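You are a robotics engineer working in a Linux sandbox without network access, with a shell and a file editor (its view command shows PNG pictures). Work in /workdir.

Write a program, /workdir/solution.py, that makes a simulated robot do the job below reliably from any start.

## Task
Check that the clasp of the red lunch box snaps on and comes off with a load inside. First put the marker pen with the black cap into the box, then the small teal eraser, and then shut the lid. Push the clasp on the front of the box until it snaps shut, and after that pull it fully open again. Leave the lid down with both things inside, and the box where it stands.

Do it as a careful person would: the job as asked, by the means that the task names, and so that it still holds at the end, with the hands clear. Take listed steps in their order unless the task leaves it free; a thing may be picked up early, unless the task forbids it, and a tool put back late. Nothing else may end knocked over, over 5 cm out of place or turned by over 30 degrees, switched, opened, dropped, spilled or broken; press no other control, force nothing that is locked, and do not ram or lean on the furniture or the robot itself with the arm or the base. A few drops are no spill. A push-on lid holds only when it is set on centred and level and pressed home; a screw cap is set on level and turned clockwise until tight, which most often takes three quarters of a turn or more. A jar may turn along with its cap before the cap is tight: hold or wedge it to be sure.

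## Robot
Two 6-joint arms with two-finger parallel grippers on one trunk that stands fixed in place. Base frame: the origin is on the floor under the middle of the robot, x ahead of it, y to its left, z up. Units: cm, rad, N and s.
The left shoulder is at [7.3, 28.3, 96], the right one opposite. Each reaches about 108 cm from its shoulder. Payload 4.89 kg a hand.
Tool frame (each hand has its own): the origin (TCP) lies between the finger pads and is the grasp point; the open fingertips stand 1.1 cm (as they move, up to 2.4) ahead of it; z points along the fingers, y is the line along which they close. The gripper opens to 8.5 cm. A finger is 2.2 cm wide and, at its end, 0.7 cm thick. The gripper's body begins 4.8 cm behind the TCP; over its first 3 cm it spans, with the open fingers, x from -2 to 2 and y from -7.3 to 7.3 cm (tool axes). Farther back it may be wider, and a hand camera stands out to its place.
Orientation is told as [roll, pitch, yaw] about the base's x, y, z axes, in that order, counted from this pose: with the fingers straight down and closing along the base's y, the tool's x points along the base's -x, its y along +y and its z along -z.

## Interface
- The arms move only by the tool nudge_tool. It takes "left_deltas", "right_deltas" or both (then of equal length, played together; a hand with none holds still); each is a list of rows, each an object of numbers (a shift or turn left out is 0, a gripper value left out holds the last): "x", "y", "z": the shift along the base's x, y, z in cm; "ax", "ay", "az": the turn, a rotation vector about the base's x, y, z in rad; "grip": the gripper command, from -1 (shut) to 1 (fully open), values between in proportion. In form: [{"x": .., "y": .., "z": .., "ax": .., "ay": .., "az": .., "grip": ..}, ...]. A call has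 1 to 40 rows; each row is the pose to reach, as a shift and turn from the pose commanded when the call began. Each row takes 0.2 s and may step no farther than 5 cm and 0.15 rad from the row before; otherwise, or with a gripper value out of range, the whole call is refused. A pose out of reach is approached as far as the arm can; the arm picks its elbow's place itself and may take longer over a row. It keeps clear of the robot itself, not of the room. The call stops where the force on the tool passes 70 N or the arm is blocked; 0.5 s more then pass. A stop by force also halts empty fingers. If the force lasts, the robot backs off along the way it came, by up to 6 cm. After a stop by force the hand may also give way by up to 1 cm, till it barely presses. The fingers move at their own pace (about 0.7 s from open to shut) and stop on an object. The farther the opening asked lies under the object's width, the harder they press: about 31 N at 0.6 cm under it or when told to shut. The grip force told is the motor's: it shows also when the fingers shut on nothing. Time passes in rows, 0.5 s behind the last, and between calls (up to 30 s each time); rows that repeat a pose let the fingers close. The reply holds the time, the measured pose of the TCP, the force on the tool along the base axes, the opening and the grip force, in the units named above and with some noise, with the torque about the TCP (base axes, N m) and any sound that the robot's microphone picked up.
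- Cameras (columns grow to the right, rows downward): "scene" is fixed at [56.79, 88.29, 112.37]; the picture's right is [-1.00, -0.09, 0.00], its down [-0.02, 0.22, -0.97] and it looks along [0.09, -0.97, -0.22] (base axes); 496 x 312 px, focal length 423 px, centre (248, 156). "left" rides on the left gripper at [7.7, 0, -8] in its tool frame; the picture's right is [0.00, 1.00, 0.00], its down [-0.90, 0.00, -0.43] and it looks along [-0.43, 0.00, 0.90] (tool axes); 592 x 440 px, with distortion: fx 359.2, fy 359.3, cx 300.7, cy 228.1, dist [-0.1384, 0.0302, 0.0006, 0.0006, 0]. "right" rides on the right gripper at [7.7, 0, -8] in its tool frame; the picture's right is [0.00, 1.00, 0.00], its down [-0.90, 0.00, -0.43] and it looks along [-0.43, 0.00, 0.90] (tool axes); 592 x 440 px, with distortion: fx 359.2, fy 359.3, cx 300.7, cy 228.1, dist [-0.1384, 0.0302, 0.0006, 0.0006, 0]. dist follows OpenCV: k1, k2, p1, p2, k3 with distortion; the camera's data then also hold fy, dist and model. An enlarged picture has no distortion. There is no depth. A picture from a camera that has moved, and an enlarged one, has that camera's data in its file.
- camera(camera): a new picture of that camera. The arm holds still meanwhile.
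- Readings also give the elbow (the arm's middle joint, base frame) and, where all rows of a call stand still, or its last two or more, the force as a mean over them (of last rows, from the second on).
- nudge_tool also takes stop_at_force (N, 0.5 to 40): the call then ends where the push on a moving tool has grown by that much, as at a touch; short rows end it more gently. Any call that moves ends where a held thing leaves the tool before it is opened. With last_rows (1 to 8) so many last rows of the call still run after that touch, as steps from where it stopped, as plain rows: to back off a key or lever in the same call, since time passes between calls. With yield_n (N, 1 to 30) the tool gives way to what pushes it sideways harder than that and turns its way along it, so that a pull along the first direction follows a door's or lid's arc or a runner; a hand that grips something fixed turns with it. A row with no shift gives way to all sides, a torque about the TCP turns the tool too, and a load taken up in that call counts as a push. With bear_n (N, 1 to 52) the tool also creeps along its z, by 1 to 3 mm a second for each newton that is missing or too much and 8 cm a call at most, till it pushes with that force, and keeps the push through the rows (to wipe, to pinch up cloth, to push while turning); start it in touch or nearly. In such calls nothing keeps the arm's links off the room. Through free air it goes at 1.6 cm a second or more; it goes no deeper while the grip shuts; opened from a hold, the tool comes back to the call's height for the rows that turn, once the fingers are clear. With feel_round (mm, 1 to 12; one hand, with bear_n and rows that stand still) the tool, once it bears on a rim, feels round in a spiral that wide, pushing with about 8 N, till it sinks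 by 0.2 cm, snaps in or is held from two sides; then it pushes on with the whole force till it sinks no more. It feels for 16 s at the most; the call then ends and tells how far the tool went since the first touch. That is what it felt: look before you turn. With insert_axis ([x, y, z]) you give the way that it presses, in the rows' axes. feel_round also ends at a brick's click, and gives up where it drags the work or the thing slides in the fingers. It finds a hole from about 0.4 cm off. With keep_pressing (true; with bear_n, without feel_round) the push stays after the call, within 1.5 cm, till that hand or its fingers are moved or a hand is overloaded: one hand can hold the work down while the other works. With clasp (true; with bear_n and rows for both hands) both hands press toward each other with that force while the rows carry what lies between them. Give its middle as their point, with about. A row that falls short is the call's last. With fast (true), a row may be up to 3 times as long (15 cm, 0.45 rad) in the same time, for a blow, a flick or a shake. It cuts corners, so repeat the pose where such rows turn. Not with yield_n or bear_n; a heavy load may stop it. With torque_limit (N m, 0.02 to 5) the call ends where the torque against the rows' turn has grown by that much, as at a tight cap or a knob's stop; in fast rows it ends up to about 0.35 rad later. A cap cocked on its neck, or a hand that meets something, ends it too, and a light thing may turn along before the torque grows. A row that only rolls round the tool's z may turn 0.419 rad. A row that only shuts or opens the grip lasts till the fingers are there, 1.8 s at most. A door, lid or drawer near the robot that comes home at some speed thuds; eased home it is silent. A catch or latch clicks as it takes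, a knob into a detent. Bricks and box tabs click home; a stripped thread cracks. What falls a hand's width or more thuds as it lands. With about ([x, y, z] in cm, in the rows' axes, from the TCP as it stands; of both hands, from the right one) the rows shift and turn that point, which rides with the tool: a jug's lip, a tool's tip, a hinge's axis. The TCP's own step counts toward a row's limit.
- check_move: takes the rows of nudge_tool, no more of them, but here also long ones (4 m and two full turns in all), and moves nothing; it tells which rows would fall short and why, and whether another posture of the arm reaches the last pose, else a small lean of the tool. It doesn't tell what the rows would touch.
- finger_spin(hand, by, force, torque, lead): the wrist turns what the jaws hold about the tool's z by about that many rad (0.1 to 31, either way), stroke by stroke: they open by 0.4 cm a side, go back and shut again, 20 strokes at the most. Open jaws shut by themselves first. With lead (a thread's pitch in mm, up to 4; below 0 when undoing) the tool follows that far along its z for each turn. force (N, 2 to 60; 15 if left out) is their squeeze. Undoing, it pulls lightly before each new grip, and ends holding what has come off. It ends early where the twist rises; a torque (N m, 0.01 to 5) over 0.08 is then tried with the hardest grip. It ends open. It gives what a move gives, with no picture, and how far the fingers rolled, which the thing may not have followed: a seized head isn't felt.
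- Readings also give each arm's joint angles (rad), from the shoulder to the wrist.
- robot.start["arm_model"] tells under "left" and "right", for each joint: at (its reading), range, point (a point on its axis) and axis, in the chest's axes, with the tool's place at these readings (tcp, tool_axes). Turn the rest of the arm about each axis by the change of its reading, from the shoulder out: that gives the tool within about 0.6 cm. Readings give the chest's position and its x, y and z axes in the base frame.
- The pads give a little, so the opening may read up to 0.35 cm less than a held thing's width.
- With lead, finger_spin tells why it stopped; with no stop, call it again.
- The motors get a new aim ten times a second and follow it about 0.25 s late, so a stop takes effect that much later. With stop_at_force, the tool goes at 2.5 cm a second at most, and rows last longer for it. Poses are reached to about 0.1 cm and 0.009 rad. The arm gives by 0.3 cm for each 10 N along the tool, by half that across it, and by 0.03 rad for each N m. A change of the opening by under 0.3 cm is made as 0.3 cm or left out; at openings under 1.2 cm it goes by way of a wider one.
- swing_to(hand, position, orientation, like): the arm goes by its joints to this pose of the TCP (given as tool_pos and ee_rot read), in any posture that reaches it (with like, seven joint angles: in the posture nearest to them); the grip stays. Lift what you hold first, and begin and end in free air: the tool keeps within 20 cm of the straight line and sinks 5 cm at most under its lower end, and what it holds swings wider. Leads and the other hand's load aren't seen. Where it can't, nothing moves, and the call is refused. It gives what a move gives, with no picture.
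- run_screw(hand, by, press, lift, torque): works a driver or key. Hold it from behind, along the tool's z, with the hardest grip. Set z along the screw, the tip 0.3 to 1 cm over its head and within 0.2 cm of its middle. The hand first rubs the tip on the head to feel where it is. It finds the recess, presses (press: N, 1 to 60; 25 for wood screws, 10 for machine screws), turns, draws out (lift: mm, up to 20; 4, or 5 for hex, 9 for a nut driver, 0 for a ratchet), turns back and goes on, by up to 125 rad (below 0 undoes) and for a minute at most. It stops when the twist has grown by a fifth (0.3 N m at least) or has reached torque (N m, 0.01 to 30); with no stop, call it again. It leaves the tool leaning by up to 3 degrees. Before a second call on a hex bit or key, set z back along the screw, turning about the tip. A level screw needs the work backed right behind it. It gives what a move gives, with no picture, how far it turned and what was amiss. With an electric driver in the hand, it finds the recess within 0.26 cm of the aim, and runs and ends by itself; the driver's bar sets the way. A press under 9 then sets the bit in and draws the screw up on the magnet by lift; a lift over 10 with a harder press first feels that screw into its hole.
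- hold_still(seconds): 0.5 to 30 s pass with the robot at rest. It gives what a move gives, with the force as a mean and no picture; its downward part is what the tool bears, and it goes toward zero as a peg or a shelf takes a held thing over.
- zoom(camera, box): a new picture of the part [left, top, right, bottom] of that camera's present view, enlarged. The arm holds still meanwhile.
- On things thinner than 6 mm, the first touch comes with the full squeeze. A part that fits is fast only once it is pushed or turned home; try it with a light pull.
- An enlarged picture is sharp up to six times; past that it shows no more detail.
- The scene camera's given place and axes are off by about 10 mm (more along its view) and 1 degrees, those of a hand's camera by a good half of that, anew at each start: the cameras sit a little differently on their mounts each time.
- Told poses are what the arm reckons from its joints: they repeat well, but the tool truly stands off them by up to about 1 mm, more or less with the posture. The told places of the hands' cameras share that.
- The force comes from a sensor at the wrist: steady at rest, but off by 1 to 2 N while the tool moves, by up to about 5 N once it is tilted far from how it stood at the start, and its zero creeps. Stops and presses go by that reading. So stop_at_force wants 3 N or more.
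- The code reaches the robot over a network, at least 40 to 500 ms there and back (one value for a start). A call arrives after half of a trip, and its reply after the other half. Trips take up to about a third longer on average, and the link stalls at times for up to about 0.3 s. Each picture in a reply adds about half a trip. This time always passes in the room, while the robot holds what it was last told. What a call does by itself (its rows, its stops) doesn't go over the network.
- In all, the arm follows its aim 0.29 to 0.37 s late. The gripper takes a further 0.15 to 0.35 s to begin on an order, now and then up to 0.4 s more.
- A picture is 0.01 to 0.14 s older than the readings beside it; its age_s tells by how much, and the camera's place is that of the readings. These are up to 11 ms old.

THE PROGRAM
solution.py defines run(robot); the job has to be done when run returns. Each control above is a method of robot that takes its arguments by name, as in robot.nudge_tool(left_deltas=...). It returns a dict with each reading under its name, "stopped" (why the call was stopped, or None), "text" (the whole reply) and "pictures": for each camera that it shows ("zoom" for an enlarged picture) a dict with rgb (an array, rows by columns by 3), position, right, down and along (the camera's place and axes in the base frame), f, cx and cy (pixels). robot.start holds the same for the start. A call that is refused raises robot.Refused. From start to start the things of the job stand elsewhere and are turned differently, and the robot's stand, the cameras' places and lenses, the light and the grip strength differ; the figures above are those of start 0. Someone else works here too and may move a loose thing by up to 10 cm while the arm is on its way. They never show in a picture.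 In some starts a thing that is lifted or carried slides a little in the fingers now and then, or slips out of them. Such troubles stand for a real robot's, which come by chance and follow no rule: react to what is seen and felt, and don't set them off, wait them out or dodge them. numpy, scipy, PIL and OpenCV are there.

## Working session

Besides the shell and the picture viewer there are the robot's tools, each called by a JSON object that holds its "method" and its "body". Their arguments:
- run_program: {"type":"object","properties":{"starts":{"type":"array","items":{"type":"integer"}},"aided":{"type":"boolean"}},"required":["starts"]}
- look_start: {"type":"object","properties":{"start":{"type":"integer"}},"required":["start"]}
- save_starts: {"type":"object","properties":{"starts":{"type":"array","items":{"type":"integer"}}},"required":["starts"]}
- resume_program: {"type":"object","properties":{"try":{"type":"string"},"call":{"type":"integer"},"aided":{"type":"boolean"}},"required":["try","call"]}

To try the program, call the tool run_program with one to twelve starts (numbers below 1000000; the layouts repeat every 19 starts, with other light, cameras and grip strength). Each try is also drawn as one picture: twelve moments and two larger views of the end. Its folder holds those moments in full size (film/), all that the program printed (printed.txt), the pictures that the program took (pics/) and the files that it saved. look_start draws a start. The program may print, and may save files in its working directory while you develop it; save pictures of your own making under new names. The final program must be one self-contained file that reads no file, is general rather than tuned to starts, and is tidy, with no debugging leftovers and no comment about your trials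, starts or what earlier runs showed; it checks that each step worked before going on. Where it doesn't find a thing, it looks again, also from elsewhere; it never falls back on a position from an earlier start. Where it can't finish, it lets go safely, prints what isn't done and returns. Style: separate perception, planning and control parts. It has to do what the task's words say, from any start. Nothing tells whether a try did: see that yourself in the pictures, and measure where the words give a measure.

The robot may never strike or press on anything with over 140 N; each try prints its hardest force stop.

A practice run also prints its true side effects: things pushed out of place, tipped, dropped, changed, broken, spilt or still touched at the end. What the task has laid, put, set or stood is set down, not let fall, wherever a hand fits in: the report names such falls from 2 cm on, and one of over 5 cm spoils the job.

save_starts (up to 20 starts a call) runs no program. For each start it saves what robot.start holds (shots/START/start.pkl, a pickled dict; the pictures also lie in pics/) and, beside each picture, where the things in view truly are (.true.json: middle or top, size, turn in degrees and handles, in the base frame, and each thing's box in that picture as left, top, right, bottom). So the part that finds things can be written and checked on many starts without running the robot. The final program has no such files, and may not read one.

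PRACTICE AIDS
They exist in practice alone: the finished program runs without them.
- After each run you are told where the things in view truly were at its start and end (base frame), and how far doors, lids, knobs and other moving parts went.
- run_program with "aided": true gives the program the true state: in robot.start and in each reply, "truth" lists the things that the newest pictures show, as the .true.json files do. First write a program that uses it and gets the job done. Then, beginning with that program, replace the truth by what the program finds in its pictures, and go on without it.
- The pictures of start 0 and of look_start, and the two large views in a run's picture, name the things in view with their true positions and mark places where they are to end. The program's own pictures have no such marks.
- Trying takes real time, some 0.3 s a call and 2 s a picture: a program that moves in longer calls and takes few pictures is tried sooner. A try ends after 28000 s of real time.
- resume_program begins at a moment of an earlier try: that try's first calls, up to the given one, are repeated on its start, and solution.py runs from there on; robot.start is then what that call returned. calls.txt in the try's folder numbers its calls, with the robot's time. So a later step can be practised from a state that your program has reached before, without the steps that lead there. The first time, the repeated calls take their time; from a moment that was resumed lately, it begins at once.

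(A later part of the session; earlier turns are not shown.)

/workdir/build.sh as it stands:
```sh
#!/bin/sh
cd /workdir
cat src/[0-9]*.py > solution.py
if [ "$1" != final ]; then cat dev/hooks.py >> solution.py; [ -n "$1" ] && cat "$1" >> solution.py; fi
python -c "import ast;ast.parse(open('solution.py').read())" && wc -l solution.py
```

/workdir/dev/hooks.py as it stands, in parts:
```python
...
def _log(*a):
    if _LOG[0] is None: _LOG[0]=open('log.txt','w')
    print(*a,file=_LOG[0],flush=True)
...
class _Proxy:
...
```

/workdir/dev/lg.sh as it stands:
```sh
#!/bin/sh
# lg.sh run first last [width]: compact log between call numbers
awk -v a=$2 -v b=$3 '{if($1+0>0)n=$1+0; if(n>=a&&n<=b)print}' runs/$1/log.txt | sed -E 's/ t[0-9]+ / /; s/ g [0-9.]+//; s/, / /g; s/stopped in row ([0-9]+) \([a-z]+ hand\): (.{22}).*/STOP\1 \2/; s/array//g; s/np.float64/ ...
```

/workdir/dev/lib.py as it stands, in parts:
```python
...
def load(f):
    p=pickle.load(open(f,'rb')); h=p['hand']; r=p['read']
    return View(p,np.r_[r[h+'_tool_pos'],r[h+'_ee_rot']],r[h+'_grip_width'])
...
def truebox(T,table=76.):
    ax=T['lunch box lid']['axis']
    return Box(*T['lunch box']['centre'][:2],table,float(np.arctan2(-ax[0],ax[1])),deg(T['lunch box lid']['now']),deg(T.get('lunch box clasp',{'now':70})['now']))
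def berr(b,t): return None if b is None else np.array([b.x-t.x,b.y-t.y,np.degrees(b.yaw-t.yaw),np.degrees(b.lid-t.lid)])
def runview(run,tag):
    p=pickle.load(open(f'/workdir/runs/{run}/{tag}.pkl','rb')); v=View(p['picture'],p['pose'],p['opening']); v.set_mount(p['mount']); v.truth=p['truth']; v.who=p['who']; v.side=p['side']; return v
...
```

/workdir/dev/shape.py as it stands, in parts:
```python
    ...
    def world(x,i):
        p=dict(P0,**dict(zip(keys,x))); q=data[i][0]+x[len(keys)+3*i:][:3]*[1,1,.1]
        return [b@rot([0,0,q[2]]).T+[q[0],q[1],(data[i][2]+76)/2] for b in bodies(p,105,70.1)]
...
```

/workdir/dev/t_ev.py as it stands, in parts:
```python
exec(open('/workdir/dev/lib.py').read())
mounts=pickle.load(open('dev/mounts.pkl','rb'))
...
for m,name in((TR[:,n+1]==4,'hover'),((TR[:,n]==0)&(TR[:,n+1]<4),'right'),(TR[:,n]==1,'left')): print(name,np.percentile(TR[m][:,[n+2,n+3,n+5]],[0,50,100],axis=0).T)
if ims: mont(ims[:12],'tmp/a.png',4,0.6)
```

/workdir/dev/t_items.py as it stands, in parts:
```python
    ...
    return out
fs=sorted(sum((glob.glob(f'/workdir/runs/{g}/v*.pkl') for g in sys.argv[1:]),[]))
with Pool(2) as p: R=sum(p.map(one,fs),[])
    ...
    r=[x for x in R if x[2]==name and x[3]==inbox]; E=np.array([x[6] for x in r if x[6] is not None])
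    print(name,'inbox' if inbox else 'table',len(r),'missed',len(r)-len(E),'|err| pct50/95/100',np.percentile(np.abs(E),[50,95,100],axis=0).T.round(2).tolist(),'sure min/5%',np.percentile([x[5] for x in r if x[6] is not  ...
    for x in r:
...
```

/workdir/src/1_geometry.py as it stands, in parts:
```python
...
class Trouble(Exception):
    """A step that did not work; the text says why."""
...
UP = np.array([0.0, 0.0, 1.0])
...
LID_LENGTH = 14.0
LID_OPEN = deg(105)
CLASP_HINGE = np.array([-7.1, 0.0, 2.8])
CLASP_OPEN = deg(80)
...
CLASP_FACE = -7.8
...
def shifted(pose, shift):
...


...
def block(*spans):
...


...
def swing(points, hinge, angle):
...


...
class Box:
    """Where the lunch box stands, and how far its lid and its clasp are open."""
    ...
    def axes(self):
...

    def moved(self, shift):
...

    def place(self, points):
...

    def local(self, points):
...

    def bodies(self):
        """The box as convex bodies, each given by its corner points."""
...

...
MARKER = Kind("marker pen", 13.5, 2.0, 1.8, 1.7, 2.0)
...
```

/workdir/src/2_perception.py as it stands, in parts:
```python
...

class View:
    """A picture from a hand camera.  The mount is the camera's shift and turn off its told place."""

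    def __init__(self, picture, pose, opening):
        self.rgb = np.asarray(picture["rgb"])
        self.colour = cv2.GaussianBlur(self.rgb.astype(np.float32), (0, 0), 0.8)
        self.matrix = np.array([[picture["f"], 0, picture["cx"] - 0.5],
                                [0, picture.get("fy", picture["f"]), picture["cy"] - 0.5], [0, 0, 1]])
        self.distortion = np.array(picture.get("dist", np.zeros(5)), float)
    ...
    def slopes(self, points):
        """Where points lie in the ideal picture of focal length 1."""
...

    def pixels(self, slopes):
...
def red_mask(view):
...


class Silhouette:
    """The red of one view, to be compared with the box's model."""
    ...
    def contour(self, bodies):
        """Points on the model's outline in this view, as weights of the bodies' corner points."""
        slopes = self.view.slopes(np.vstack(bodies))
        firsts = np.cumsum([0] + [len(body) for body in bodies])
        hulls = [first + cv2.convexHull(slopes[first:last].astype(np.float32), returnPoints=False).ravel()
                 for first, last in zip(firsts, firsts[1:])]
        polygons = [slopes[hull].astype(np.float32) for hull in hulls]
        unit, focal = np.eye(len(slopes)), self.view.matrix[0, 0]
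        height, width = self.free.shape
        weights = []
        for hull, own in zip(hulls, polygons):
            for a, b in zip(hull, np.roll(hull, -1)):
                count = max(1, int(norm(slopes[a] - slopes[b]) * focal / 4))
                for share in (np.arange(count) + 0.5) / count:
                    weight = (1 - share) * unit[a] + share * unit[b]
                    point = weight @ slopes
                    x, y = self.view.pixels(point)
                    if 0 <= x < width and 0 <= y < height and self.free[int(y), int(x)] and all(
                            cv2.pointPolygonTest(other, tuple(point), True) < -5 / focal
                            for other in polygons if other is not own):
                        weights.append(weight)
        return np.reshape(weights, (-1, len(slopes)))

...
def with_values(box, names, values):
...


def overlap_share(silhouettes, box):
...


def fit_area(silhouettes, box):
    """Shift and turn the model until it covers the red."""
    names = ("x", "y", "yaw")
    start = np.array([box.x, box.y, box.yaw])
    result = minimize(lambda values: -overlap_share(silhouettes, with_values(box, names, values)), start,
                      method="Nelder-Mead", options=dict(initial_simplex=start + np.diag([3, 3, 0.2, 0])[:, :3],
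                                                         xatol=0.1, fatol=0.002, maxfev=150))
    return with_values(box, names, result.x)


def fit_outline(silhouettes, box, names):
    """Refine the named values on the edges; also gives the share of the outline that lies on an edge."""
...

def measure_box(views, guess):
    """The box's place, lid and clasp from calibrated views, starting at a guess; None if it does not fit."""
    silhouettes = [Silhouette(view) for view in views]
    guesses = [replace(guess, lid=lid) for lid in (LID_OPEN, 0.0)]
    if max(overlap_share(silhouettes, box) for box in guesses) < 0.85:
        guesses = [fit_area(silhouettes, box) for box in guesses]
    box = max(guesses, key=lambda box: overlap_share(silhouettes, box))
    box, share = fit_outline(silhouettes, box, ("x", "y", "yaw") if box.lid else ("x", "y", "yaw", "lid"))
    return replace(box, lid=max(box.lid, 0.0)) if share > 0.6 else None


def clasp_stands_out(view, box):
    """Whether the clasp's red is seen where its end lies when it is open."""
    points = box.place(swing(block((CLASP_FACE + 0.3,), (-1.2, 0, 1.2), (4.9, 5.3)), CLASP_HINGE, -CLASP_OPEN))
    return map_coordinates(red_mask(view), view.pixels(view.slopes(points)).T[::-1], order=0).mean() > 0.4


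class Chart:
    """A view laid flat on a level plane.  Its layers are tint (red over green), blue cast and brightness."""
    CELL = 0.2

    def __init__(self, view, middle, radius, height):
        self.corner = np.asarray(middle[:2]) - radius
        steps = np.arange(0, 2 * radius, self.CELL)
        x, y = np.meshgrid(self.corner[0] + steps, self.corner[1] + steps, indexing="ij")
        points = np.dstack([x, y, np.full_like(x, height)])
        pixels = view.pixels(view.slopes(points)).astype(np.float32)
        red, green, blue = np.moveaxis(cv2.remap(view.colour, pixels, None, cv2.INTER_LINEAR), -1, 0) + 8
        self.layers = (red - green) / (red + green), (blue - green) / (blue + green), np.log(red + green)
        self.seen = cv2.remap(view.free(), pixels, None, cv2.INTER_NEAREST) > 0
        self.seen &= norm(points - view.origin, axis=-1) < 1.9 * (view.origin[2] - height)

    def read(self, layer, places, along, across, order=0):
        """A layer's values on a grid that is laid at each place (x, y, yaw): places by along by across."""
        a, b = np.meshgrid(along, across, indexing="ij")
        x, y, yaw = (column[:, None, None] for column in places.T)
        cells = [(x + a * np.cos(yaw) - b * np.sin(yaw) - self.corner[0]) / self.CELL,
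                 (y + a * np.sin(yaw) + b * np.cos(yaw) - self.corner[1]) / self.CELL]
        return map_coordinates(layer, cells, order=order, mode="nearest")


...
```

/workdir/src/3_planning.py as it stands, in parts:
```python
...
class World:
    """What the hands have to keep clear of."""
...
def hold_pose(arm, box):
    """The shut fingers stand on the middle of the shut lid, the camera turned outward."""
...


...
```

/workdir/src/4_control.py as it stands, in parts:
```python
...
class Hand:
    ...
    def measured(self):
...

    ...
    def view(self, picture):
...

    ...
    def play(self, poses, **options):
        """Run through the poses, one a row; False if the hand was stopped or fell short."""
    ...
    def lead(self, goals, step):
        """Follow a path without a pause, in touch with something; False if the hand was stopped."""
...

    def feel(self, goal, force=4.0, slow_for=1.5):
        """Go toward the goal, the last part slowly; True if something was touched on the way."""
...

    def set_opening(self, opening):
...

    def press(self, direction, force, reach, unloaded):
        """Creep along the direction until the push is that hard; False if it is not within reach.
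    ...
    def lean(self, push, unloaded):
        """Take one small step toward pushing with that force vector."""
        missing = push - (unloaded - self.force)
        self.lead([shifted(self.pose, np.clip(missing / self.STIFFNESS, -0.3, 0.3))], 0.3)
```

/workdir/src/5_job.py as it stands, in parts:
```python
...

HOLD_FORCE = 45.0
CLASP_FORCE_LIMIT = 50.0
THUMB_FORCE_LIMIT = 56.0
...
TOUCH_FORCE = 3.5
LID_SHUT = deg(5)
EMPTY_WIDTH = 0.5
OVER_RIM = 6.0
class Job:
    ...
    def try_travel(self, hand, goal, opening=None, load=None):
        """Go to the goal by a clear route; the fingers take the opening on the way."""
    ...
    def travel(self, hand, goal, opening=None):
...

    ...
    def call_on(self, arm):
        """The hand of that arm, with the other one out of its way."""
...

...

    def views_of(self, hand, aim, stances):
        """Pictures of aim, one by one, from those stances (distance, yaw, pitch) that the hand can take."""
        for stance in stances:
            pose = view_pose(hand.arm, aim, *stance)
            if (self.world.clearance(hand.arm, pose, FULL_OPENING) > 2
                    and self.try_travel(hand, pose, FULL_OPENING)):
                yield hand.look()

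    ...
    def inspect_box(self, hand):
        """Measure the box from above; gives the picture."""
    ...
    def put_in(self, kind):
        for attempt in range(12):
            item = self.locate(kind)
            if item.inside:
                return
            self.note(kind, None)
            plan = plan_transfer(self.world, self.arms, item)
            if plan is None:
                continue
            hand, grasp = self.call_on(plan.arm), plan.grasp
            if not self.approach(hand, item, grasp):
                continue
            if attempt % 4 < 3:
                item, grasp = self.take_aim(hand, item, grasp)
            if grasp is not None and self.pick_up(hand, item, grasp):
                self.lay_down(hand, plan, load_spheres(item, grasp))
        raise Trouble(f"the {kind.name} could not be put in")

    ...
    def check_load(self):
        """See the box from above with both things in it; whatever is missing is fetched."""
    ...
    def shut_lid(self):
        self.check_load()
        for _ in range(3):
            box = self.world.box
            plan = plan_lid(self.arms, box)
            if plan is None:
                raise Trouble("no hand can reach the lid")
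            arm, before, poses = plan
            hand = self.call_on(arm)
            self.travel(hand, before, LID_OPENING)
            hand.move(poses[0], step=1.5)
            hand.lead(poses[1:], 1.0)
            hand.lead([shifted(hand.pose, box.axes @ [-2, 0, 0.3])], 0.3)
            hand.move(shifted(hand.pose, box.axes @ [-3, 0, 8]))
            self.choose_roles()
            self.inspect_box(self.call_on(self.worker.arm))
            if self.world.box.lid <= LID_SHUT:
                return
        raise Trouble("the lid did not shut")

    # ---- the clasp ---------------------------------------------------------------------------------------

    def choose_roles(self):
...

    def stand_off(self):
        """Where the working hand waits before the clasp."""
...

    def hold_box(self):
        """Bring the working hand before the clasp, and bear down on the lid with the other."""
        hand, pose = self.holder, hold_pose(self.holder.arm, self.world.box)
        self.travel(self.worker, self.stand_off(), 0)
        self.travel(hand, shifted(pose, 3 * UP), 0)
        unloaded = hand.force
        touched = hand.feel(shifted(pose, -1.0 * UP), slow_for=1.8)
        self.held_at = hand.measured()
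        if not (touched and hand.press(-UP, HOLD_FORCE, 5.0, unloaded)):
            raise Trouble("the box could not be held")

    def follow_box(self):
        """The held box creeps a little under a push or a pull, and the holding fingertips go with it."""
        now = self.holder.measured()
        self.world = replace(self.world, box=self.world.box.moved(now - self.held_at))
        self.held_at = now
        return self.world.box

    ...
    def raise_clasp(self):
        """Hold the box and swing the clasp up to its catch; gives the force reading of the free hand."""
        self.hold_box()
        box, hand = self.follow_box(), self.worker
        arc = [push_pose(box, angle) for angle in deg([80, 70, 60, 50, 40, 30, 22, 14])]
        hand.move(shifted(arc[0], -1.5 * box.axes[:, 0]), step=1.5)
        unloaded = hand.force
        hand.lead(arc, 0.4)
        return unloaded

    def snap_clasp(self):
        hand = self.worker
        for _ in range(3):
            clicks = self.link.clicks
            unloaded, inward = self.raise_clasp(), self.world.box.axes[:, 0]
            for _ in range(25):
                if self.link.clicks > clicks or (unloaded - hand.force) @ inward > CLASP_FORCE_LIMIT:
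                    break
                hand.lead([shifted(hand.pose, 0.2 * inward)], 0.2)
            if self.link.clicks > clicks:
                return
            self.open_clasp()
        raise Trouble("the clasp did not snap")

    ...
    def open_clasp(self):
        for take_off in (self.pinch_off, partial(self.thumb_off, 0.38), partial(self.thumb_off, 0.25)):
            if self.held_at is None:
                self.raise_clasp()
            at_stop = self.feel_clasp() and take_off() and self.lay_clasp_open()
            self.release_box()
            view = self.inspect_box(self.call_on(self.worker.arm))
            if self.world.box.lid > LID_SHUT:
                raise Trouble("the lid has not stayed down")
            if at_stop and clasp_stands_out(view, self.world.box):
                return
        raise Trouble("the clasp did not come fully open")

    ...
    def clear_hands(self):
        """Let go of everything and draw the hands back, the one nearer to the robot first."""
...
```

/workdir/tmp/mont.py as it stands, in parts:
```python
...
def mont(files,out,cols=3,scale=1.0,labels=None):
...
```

```bash
cd /workdir; cat > dev/show_box.py <<'EOF'
exec(open('/workdir/dev/lib.py').read())
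ims=[]
for a in sys.argv[1:]:
    v=runview(*a.split('/')); tb=truebox(v.truth); g=replace(tb.moved([.3,-.2]),clasp=CLASP_OPEN)
    b=measure_box([v],g); print(a,berr(b,tb),np.degrees(tb.clasp))
    im=v.rgb.copy(); m=red_mask(v)
    im2=np.where(m[...,None]>0,im//2+np.array([0,100,0],np.uint8),im)
    S=Silhouette(v)
    for bx,col in((tb,(255,255,255)),(b,(0,255,255))):
        if bx is None: continue
        c=S.contour(bx.bodies()); px=v.pixels(c@v.slopes(np.vstack(bx.bodies())))
        for x,y in px.astype(int): im2[y,x]=col
    x,y=v.pixels(v.slopes(tb.place([0,0,4]))).astype(int); x=np.clip(x,170,592-170); y=np.clip(y,140,300)
    ims+=[im[y-140:y+140,x-170:x+170],im2[y-140:y+140,x-170:x+170]]
mont(ims,'tmp/a.png',2,2.0)
EOF
python dev/show_box.py 019_start42/v061r 019_start44/v095r
```

```text
019_start42/v061r [0.61 0.26 1.15 0.  ] 70.2
019_start44/v095r None 0.0
```

View /workdir/tmp/a.png

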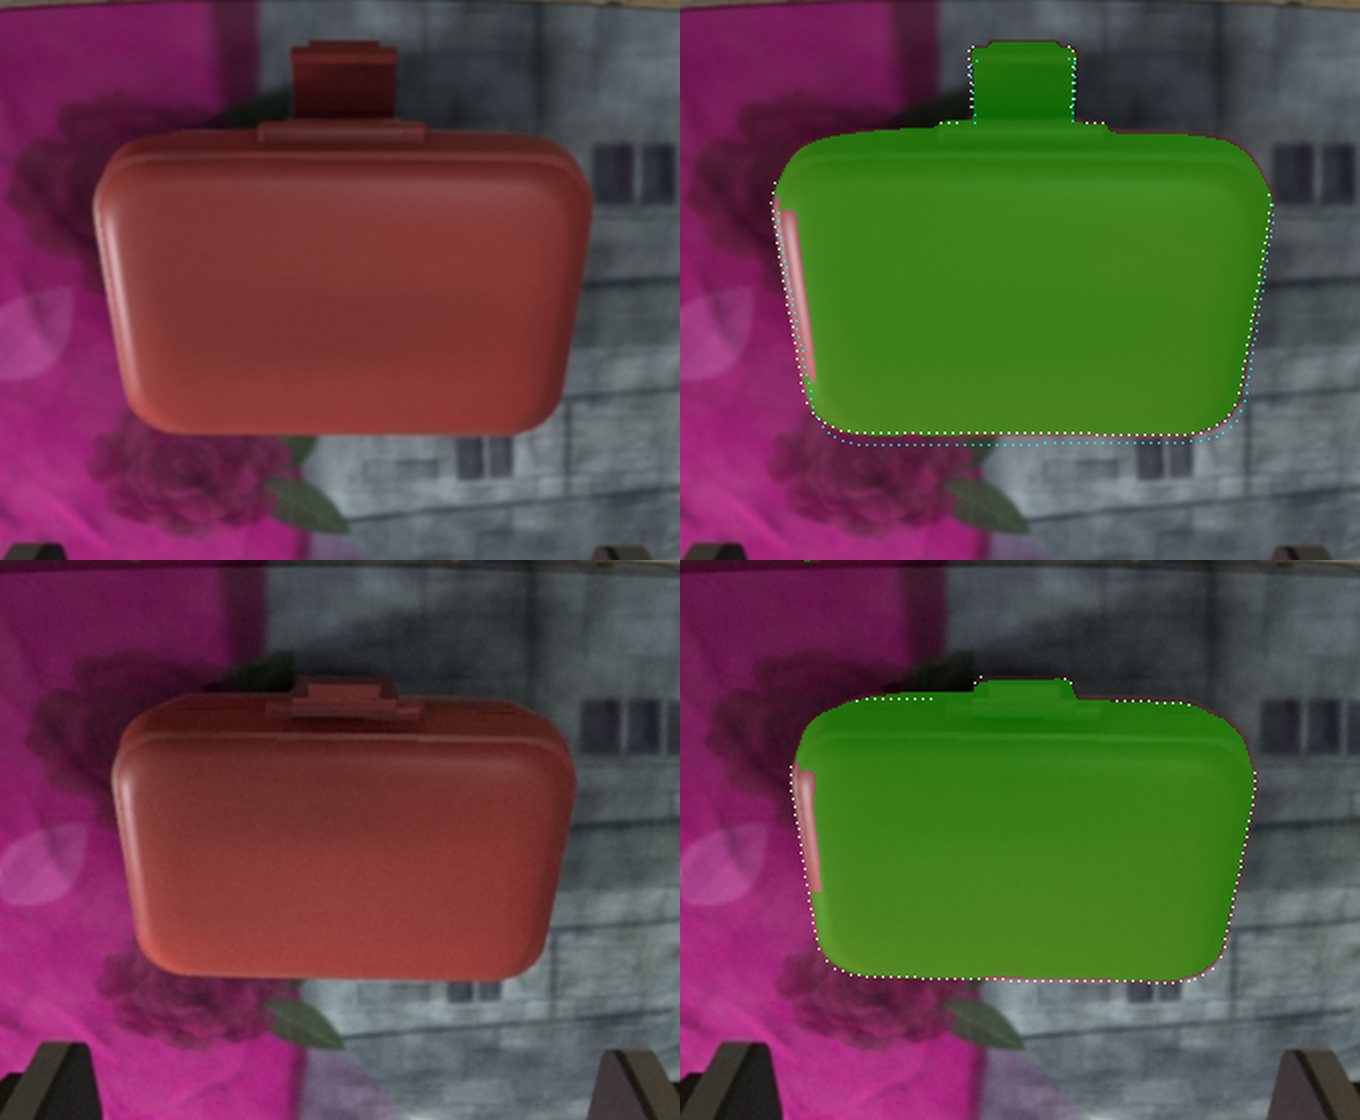

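```bash
cd /workdir; cat > dev/t_box.py <<'EOF'
"""box measurement on all saved views of aided runs"""
exec(open('/workdir/dev/lib.py').read())
from multiprocessing import Pool
def one(f):
    run,tag=f.split('/')[-2],f.split('/')[-1][:-4]
    v=runview(run,tag)
    if not np.any(v.told_origin!=v.origin) or 'lunch box lid' not in v.truth: return []
    if 'inspect' not in v.who and 'views_of' not in v.who and 'lay_down' not in v.who: return []
    tb=truebox(v.truth); rng=np.random.default_rng(hash(tag)%1000)
    if norm(v.origin[:2]-[tb.x,tb.y])>25: return []
    kind='carry' if 'lay_down' in v.who else 'open' if tb.lid>1 else 'shut'
    if kind=='carry' and v.opening>3: return []
    g=replace(tb.moved(rng.normal(0,.4,2)),yaw=tb.yaw+rng.normal(0,.01),clasp=CLASP_OPEN,lid=LID_OPEN)
    b=measure_box([v],g)
    return [(run,tag,kind,None if b is None else np.r_[berr(b,tb),np.degrees(b.clasp-tb.clasp)])]
fs=sorted(sum((glob.glob(f'/workdir/runs/{g}/v*.pkl') for g in sys.argv[1:]),[]))
with Pool(2) as p: R=sum(p.map(one,fs),[])
for kind in('carry','open','shut'):
    r=[x for x in R if x[2]==kind]; E=np.array([x[3] for x in r if x[3] is not None])
    print(kind,len(r),'none',len(r)-len(E),'|err| pct50/95/100',np.percentile(np.abs(E),[50,95,100],axis=0).T.round(2).tolist())
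    for x in r:
        if x[3] is None or norm(x[3][:2])>0.6 or abs(x[3][2])>1.5: print('   ',x[0],x[1],x[3])
EOF
python dev/t_box.py '015*' '019*'
python - <<'EOF'
p='/workdir/src/2_perception.py'; s=open(p).read()
s=s.replace("< -5 / focal","< -0.2 / focal")
a=s.index('def measure_box'); b=s.index('class Chart')
s=s[:a]+'''def clasp_stands_out(view, box):
    """Whether the clasp's red is seen where its end lies when it is open."""
    points = box.place(swing(block((CLASP_FACE + 0.3,), (-1.2, 0, 1.2), (4.9, 5.3)), CLASP_HINGE, -CLASP_OPEN))
    return map_coordinates(red_mask(view), view.pixels(view.slopes(points)).T[::-1], order=0).mean() > 0.4


def measure_box(views, guess):
    """The box's place, lid and clasp from calibrated views, starting at a guess; None if it does not fit."""
    silhouettes = [Silhouette(view) for view in views]
    guesses = [replace(guess, lid=lid, clasp=CLASP_OPEN) for lid in (LID_OPEN, 0.0)]
    if max(overlap_share(silhouettes, box) for box in guesses) < 0.85:
        guesses = [fit_area(silhouettes, box) for box in guesses]
    box = max(guesses, key=lambda box: overlap_share(silhouettes, box))
    box, share = fit_outline(silhouettes, box, PLACE)
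    if box.lid == 0:
        box = replace(box, clasp=CLASP_OPEN if clasp_stands_out(views[-1], box) else 0.0)
        box, share = fit_outline(silhouettes, box, PLACE + ("lid",))
        if box.lid < LID_DOWN:
            box, share = fit_outline(silhouettes, replace(box, lid=0.0), PLACE)
    return box if share > 0.6 else None


'''+s[b:]
s=s.replace('''    names = ("x", "y", "yaw")
    start = np.array([box.x, box.y, box.yaw])
    result = minimize(lambda values: -overlap_share(silhouettes, with_values(box, names, values)), start,''','''    start = np.array([box.x, box.y, box.yaw])
    result = minimize(lambda values: -overlap_share(silhouettes, with_values(box, PLACE, values)), start,''').replace('''    return with_values(box, names, result.x)


def fit_outline''','''    return with_values(box, PLACE, result.x)


def fit_outline''')
s=s.replace('''class View:''','''PLACE = ("x", "y", "yaw")
LID_DOWN = deg(4)


class View:''')
open(p,'w').write(s)
EOF
python dev/t_box.py '015*' '019*'
```

```text
carry 46 none 17 |err| pct50/95/100 [[0.05, 0.2, 0.22], [0.06, 0.15, 0.21], [0.21, 1.04, 1.34], [0.0, 0.0, 0.0], [9.9, 9.9, 9.9]]
    015_start12 v041l None
    015_start17 v041r None
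    015_start17 v056r None
    015_start18 v028r None
    015_start22 v029r None
    015_start8 v036l None
    015_start9 v027l None
    015_start9 v053l None
    019_start38 v028r None
    019_start39 v038r None
    019_start40 v027l None
    019_start44 v028r None
    019_start45 v029r None
    019_start45 v045l None
    019_start46 v027l None
    019_start56 v039l None
    019_start56 v072r None
open 29 none 0 |err| pct50/95/100 [[0.1, 0.24, 0.28], [0.07, 0.2, 0.38], [0.21, 0.46, 2.13], [0.0, 0.0, 0.0], [9.9, 9.9, 9.9]]
    019_start46 v046l [-0.28 -0.38  2.13  0.    9.9 ]
shut 54 none 3 |err| pct50/95/100 [[0.09, 0.31, 0.62], [0.03, 0.1, 0.26], [0.17, 0.5, 1.16], [0.0, 1.01, 1.89], [9.8, 80.0, 80.0]]
    019_start41 v095r None
    019_start42 v061r [0.6  0.26 1.16 0.   9.8 ]
    019_start42 v088r None
    019_start44 v095r None
    019_start56 v125r [ 0.62 -0.08 -0.12  0.   80.  ]
carry 46 none 17 |err| pct50/95/100 [[0.05, 0.16, 0.23], [0.06, 0.21, 0.26], [0.27, 1.05, 1.41], [0.0, 0.0, 0.0], [9.9, 9.9, 9.9]]
    015_start12 v041l None
    015_start17 v041r None
    015_start17 v056r None
    015_start18 v028r None
    015_start22 v029r None
    015_start8 v036l None
    015_start9 v027l None
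    015_start9 v053l None
    019_start38 v028r None
    019_start39 v038r None
    019_start44 v028r None
    019_start45 v029r None
    019_start45 v045l None
    019_start46 v027l None
    019_start54 v047l None
    019_start56 v039l None
    019_start56 v072r None
open 29 none 0 |err| pct50/95/100 [[0.09, 0.24, 0.28], [0.06, 0.2, 0.38], [0.21, 0.49, 2.13], [0.0, 0.0, 0.0], [9.9, 9.9, 9.9]]
    019_start46 v046l [-0.28 -0.38  2.13  0.    9.9 ]
shut 54 none 0 |err| pct50/95/100 [[0.07, 0.19, 0.25], [0.04, 0.1, 0.11], [0.16, 0.53, 0.63], [0.0, 0.54, 2.01], [0.0, 9.8, 9.8]]
```

```bash
cd /workdir; python - <<'EOF'
p='src/5_job.py'; s=open(p).read()
s=s.replace('''            self.inspect_box(self.call_on(self.worker.arm))
            if self.world.box.lid <= LID_SHUT:
                return
''','''            self.inspect_box(self.call_on(self.worker.arm))
            if self.world.box.lid < LID_AJAR:
                self.hold_box()
                return
''')
a=s.index('    def hold_box'); b=s.index('    def follow_box')
s=s[:a]+'''    def hold_box(self):
        """Bring the working hand before the clasp; with the other, press the lid home and bear down on it."""
        hand, pose = self.holder, hold_pose(self.holder.arm, self.world.box)
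        self.travel(self.worker, self.stand_off(), 0)
        self.travel(hand, shifted(pose, 5 * UP), 0)
        unloaded = hand.force
        hand.feel(shifted(pose, -1.0 * UP), slow_for=1.8 + LID_LENGTH * self.world.box.lid)
        self.held_at = hand.measured()
        if not hand.press(-UP, LID_FORCE, 3.0, unloaded) or abs(hand.measured()[2] - pose[2]) > 0.5:
            raise Trouble("the lid does not go down")
        self.world = replace(self.world, box=replace(self.world.box, lid=0.0))
        if not hand.press(-UP, HOLD_FORCE, 4.0, unloaded):
            raise Trouble("the box could not be held")

'''+s[b:]
s=s.replace('''        """Hold the box and swing the clasp up to its catch; gives the force reading of the free hand."""
        self.hold_box()
''','''        """With the box held, swing the clasp up to its catch; gives the force reading of the free hand."""
        if self.held_at is None:
            self.hold_box()
''')
s=s.replace('''            clicks = self.link.clicks
            unloaded, inward = self.raise_clasp(), self.world.box.axes[:, 0]
''','''            unloaded = self.raise_clasp()
            clicks, inward = self.link.clicks, self.world.box.axes[:, 0]
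''')
s=s.replace('''            view = self.inspect_box(self.call_on(self.worker.arm))
            if self.world.box.lid > LID_SHUT:
                raise Trouble("the lid has not stayed down")
            if at_stop and clasp_stands_out(view, self.world.box):
                return
''','''            self.inspect_box(self.call_on(self.worker.arm))
            if self.world.box.lid > LID_AJAR:
                raise Trouble("the lid has not stayed down")
            if at_stop and self.world.box.clasp == CLASP_OPEN and self.world.box.lid == 0:
                return
''')
s=s.replace("LID_SHUT = deg(5)\n","LID_AJAR = deg(18)\n").replace("HOLD_FORCE = 45.0\n","LID_FORCE = 12.0\nHOLD_FORCE = 45.0\n")
open(p,'w').write(s)
EOF
cat > dev/x_lidres.py <<'EOF'

def run(robot):
    robot=_Proxy(robot)
    job=Job(robot)
    import pickle
    for h in job.hands.values(): h.mount=np.array(MOUNTS[h.side])
    job.world=World(76.0,Box(73.3,21.6,76.0,deg(-9),0.0,CLASP_OPEN))
    job.choose_roles()
    job.inspect_box(job.call_on(job.worker.arm))
    job.hold_box(); job.snap_clasp(); job.open_clasp(); job.clear_hands()
EOF
python - <<'EOF' >> /workdir/dev/x_lidres.py
import pickle
print('MOUNTS=',{h:pickle.load(open(f'/workdir/runs/019_start39/{t}.pkl','rb'))['mount'].tolist() for h,t in(('left','v061l'),('right','v070r'))})
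EOF
./build.sh dev/x_lidres.py
```

```text
1667 solution.py
```

{"method": "resume_program", "body": {"try": "019_start39", "call": 68, "aided": true}}

```text
start 39: the program ran to its end; ended at 386 s after 94 calls; force stops 0; side effects: none; picture: runs/020_start39/film.png
truly, at the start (base frame, cm): marker pen middle [82.9, -7.2, 76.9], turned -109.0 degrees; lunch box middle [73.3, 21.6, 78.1], turned -99.0 degrees; eraser middle [69.0, -23.0, 76.6], turned 64.0 degrees; lunch box lid middle [84.4, 19.9, 87.0], turned to 105.0 degrees (shut 0.0, open 105.0); lunch box clasp middle [64.7, 22.9, 78.8], turned to 70.1 degrees (shut 0.0, open 80.0)
truly, at the end (base frame, cm): marker pen middle [76.4, 20.5, 77.2], turned -99.0 degrees; lunch box middle [74.2, 21.5, 78.1], turned -99.0 degrees; eraser middle [71.8, 21.6, 77.0], turned 82.0 degrees; lunch box lid middle [73.9, 21.5, 82.7], turned to -0.0 degrees (shut 0.0, open 105.0); lunch box clasp middle [65.6, 22.9, 78.5], turned to 80.0 degrees (shut 0.0, open 80.0)
truly, parts that move: lunch box lid turns from 0 (shut) to 105 (open) degrees: 105 at the start, -0 to 105 on the way, -0 at the end; lunch box clasp turns from 0 (shut) to 80 (open) degrees: 70.1 at the start, -0 to 80 on the way, 80 at the end; near lid corner tab turns from 90 (shut) to 0 (open) degrees: 41.9 at the start, 41.9 to 41.9 on the way, 41.9 at the end; near front hook tab turns from 90 (shut) to 0 (open) degrees: 20 at the start, 20 to 20 on the way, 20 at the end; near end wall turns from 90 (shut) to 0 (open) degrees: 38 at the start, 38 to 38 on the way, 38 at the end; near back hook tab turns from 90 (shut) to 0 (open) degrees: 62 at the start, 62 to 62 on the way, 62 at the end; front wall turns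 from 90 (shut) to 0 (open) degrees: 52 at the start, 13 to 52 on the way, 13 at the end; back wall turns from 90 (shut) to 0 (open) degrees: 0.3 at the start, 0.3 to 0.3 on the way, 0.3 at the end
```

```bash
cd /workdir; dev/lg.sh 020_start39 0 80 220 | sed -E 's/ (mar|era)=\([^)]*\)//g; s/oF \[[^]]*\] \[[^]]*\]//'
```

```text
start lun=([73.3 21.6 78.2] -99.0 0) lid=8.9 clasp=70.2
1 move<views_of<inspect_box r 20 [63.35 20.59 104.25] F [-0.1 -0.7 -0.1] w 8.5 
2 camera right 
 * clasp_stands_out ('v002r' np.True_) 0.0s
 * measure_box ('v002r' ('err' ([-0.01 -0.07 -0.07 -1.59]))) 0.2s
3 move<travel<hold_box r 8 [56.4 24.05 83.23] F [-1.0 -2.7 -1.4] w 0.0 
4 move<travel<hold_box l 16 [73.27 21.5 90.78] F [-0.3 0.4 0.2] w 0.0 
5 feel<hold_box l 35 [73.26 21.5 85.91] F [0.3 0.1 0.8] w 0.0 lid=-0.0 heard: click STOP30 the force on the tool 
6 lead<press<hold_box l 4 [73.26 21.5 85.9] F [-2.1 0.6 8.0] w 0.0 
7 lead<press<hold_box l 3 [73.26 21.49 85.89] F [-3.2 0.8 12.5] w 0.0 clasp=70.3
8 lead<press<hold_box l 5 [73.25 21.49 85.88] F [-7.4 1.7 27.0] w 0.0 
9 lead<press<hold_box l 5 [73.26 21.48 85.87] F [-10.1 2.6 39.0] w 0.0 
10 lead<press<hold_box l 3 [73.26 21.48 85.87] F [-12.6 0.8 43.1] w 0.0 
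11 lead<press<hold_box l 3 [73.26 21.48 85.87] F [-12.5 3.1 47.2] w 0.0 clasp=70.4
12 move<raise_clasp<snap_clasp r 6 [59.85 23.54 79.15] F [-1.3 -1.8 -1.0] w 0.0  
13 lead<raise_clasp<snap_clasp r 20 [62.71 23.15 82.16] F [-3.1 -1.2 -1.8] w 0.0  clasp=6.9
14 lead<snap_clasp r 3 [62.79 23.16 82.15] F [-6.7 -0.2 -1.9] w 0.0  clasp=6.4
15 lead<snap_clasp r 3 [62.82 23.16 82.17] F [-10.6 -2.1 -1.3] w 0.0  clasp=6.1
16 lead<snap_clasp r 3 [62.95 23.17 82.13] F [-12.8 -0.3 -1.8] w 0.0  lun=([73.4 21.6 78.2] -99.0 0) clasp=5.8
17 lead<snap_clasp r 3 [63.1 23.17 82.16] F [-14.4 -1.0 -1.4] w 0.0  lun=([73.5 21.6 78.1] -99.0 0) clasp=5.6
18 lead<snap_clasp r 3 [63.17 23.18 82.12] F [-16.4 -0.1 -1.9] w 0.0  lun=([73.6 21.6 78.1] -99.0 0) clasp=5.4
19 lead<snap_clasp r 3 [63.28 23.17 82.13] F [-20.5 -0.8 -1.8] w 0.0  lun=([73.7 21.6 78.1] -99.0 0) clasp=5.0
20 lead<snap_clasp r 3 [63.39 23.18 82.12] F [-22.4 -1.6 -1.3] w 0.0  lun=([73.8 21.6 78.1] -99.0 0) clasp=4.8
21 lead<snap_clasp r 3 [63.51 23.16 82.11] F [-24.3 -0.3 -1.4] w 0.0  lun=([73.9 21.5 78.1] -99.0 0) clasp=4.5
22 lead<snap_clasp r 3 [63.93 23.11 82.15] F [-19.6 -0.1 -1.2] w 0.0  lun=([74.0 21.5 78.1] -99.0 0) clasp=-0.0 heard: click
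23 move<feel_clasp<open_clasp r 12 [63.42 23.07 81.53] F [-1.4 -1.8 -1.6] w 0.0  
24 lead<press<feel_clasp r 3 [63.62 23.07 81.55] F [-1.6 -2.2 -1.7] w 0.0  
25 lead<press<feel_clasp r 3 [63.84 23.07 81.57] F [-0.9 -2.0 -2.0] w 0.0 
26 lead<press<feel_clasp r 3 [63.96 23.05 81.57] F [-3.3 -1.6 -1.3] w 0.0  
27 lead<press<feel_clasp r 3 [63.97 23.04 81.58] F [-7.7 -1.1 -1.6] w 0.0  
28 move<feel_clasp<open_clasp r 5 [62.48 23.22 81.59] F [-0.4 -2.4 -1.8] w 0.0  
29 set_opening<pinch_off<open_clasp r 1 [62.48 23.26 81.59] F [-0.9 -2.2 -1.4] w 4.23  
30 move<pinch_off<open_clasp r 9 [63.87 23.02 83.1] F [-1.4 -1.8 -1.7] w 4.23  lun=([73.9 21.5 78.1] -99.0 0)
31 set_opening<pinch_off<open_clasp r 1 [63.89 23.04 83.1] F [0.6 -1.5 -1.5] w 3.01 
32 lead<pinch_off<open_clasp r 3 [63.87 23.04 83.1] F [2.4 -1.4 -1.5] w 3.01  clasp=0.1
33 lead<pinch_off<open_clasp r 3 [63.83 23.03 83.08] F [8.9 0.0 -0.5] w 3.01  clasp=0.2
34 lead<pinch_off<open_clasp r 3 [63.8 23.07 83.09] F [9.5 -1.6 0.4] w 3.01 
35 lead<pinch_off<open_clasp r 3 [63.73 23.03 83.09] F [15.9 0.4 1.2] w 3.01  lun=([73.8 21.5 78.1] -99.0 0) clasp=0.4
36 lead<pinch_off<open_clasp r 5 [63.73 23.03 83.1] F [-2.8 -2.9 -0.6] w 3.01  clasp=0.0
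37 set_opening<pinch_off<open_clasp r 1 [63.78 23.04 83.05] F [-1.7 -2.2 -1.7] w 5.81  
38 move<pinch_off<open_clasp r 5 [62.02 23.33 85.51] F [-0.5 -1.8 -2.1] w 5.81  
39 set_opening<pinch_off<open_clasp r 1 [62.03 23.34 85.45] F [-0.8 -1.8 -1.8] w 0.0  
40 move<release_box<open_clasp r 6 [59.04 23.79 87.53] F [-0.9 -2.1 -2.1] w 0.0  
41 lead<release_box<open_clasp l 13 [73.7 21.45 86.87] F [0.4 -0.3 -0.1] w 0.0 
42 move<release_box<open_clasp l 4 [73.75 21.39 91.92] F [0.0 0.1 0.0] w 0.0 
43 move<travel<rest l 16 [43.97 42.0 113.92] F [0.2 -0.1 0.0] w 0.0 
44 move<views_of<inspect_box r 7 [63.81 20.54 104.18] F [-0.1 -0.5 -0.6] w 8.5 
45 camera right 
 * clasp_stands_out ('v045r' np.False_) 0.0s
 * measure_box ('v045r' ('err' ([-0.04 -0.06 -0.57 0. ]))) 0.2s
46 move<travel<hold_box r 8 [56.86 24.22 83.12] F [-0.8 -2.4 -1.5] w 0.0 
47 move<travel<hold_box l 16 [73.74 21.46 90.73] F [-0.2 0.3 0.0] w 0.0 
48 feel<hold_box<raise_clasp l 24 [73.76 21.48 85.92] F [0.4 -0.2 1.4] w 0.0 lun=([73.8 21.5 78.2] -99.0 0) STOP18 the force on the tool 
49 lead<press<hold_box l 4 [73.76 21.48 85.91] F [-1.0 0.3 6.6] w 0.0 
50 lead<press<hold_box l 3 [73.76 21.48 85.91] F [-2.2 0.7 10.7] w 0.0 
51 lead<press<hold_box l 3 [73.76 21.48 85.9] F [-3.2 0.8 15.1] w 0.0 
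52 lead<press<hold_box l 5 [73.76 21.48 85.89] F [-6.9 2.0 29.1] w 0.0 
53 lead<press<hold_box l 5 [73.76 21.48 85.88] F [-9.8 2.5 39.5] w 0.0 
54 lead<press<hold_box l 3 [73.76 21.48 85.88] F [-10.9 2.7 43.4] w 0.0 
55 lead<press<hold_box l 3 [73.76 21.48 85.88] F [-11.8 3.1 47.7] w 0.0 
56 move<raise_clasp<open_clasp r 6 [60.33 23.56 79.14] F [-0.8 -2.0 -1.8] w 0.0 
57 lead<raise_clasp<open_clasp r 20 [63.27 23.19 82.28] F [-1.2 -1.7 -2.2] w 0.0 
58 move<feel_clasp<open_clasp r 10 [63.22 23.18 81.68] F [-1.2 -2.0 -1.8] w 0.0  
59 lead<press<feel_clasp r 3 [63.5 23.19 81.67] F [-1.2 -2.1 -1.8] w 0.0  
60 lead<press<feel_clasp r 3 [63.63 23.15 81.67] F [-1.1 -1.9 -1.7] w 0.0  
61 lead<press<feel_clasp r 3 [63.81 23.09 81.69] F [-2.7 -2.6 -1.7] w 0.0  lun=([73.9 21.5 78.2] -99.0 0)
62 lead<press<feel_clasp r 3 [63.84 23.09 81.7] F [-8.2 -4.5 -1.4] w 0.0  
63 move<feel_clasp<open_clasp r 4 [62.3 23.32 81.63] F [-0.8 -2.0 -1.7] w 0.0  
64 move<thumb_off<open_clasp r 9 [64.99 22.88 84.89] F [-2.2 -2.9 -3.1] w 0.0  
65 lead<press<thumb_off r 3 [65.04 22.91 84.68] F [-2.1 -2.7 -2.5] w 0.0  
66 lead<press<thumb_off r 3 [65.07 22.96 84.49] F [-1.9 -2.5 -2.5] w 0.0  
67 lead<press<thumb_off r 3 [65.05 22.87 84.26] F [-2.4 -2.7 -2.1] w 0.0  
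68 lead<press<thumb_off r 3 [65.03 22.92 84.19] F [-1.4 -3.7 0.4] w 0.0  
69 lead<lean<thumb_off r 3 [65.02 22.92 84.17] F [0.9 -2.6 4.9] w 0.0  clasp=0.1
70 lead<lean<thumb_off r 3 [65.01 22.92 84.16] F [2.5 -3.5 8.5] w 0.0  
71 lead<lean<thumb_off r 3 [65.0 22.92 84.15] F [2.3 -4.0 11.8] w 0.0  clasp=0.2
72 lead<lean<thumb_off r 3 [64.99 22.92 84.14] F [3.7 -5.1 14.8] w 0.0  
73 lead<lean<thumb_off r 3 [64.95 22.9 84.15] F [7.2 -3.2 18.1] w 0.0  clasp=0.3
74 lead<lean<thumb_off r 4 [64.93 22.9 84.14] F [9.4 -4.6 23.2] w 0.0  clasp=0.4
75 lead<lean<thumb_off r 3 [64.92 22.9 84.13] F [9.0 -5.6 28.5] w 0.0  
76 lead<lean<thumb_off r 3 [63.48 23.26 82.88] F [-23.4 -2.6 12.2] w 0.0  lun=([74.1 21.5 78.1] -99.0 0) clasp=41.1
77 lead<thumb_off<open_clasp r 17 [62.67 23.39 81.61] F [-5.4 -0.9 -0.7] w 0.0  clasp=68.8
78 lead<thumb_off<open_clasp r 3 [62.68 23.4 81.62] F [-3.2 -3.3 -1.7] w 0.0  clasp=69.0
79 move<thumb_off<open_clasp r 5 [61.72 23.63 83.12] F [-2.0 -2.5 -2.8] w 0.0  lun=([74.2 21.5 78.1] -99.0 0)
80 move<lay_clasp_open<open_clasp r 5 [63.85 23.14 84.61] F [-0.9 -2.2 -1.9] w 0.0  
```

```bash
cd /workdir; python - <<'EOF'
p='src/5_job.py'; s=open(p).read()
s=s.replace('''        if not hand.press(-UP, HOLD_FORCE, 4.0, unloaded):
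            raise Trouble("the box could not be held")
''','''        for _ in range(15):
            if hand.lean(-HOLD_FORCE * UP, unloaded) < 4:
                return
        raise Trouble("the box could not be held")
''')
open(p,'w').write(s)
p='src/4_control.py'; s=open(p).read()
s=s.replace('''        """Take one small step toward pushing with that force vector."""
        missing = push - (unloaded - self.force)
        self.lead([shifted(self.pose, np.clip(missing / self.STIFFNESS, -0.3, 0.3))], 0.3)
''','''        """Take one small step toward pushing with that force vector; gives how many newtons it is still off."""
        step = np.clip((push - unloaded + self.force) / self.STIFFNESS, -0.35, 0.35)
        self.lead([shifted(self.pose, step)], 0.3)
        return norm(push - unloaded + self.force)
''')
open(p,'w').write(s)
EOF
cat > dev/x_drop.py <<'EOF'

_lay=Job.lay_down; _done=set()
def lay_down(self,hand,plan,load):
    kind=plan.target.kind
    if kind not in _done:
        _done.add(kind)
        rng=np.random.default_rng(int(self.link.robot.start['pictures']['left']['rgb'].sum())+len(_done))
        box=self.world.box; off=rng.uniform(-5,4) if kind is MARKER else rng.uniform(-2.5,0.5)
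        v=box.local(plan.target.centre)[1]
        goal=shifted(plan.place,OVER_RIM*UP+box.axes[:,1]*(-10.5+off-v)-box.axes[:,0]*(1 if kind is MARKER else 0)); goal[5]+=rng.normal(0,.2)
        _log('DROP',kind.name,off)
        if self.try_travel(hand,goal,load=load):
            hand.set_opening(kind.waist+1.2); hand.play([hand.pose]*4); hand.set_opening(0)
            _t=self.try_travel; n=[0]
            def once(*a,**k):
                self.try_travel=_t; return False
            self.try_travel=once
    _lay(self,hand,plan,load)
Job.lay_down=lay_down
def _stop(self): self.check_load(); raise Trouble('end of test')
Job.shut_lid=_stop
EOF
./build.sh dev/x_drop.py
```

```text
1680 solution.py
```

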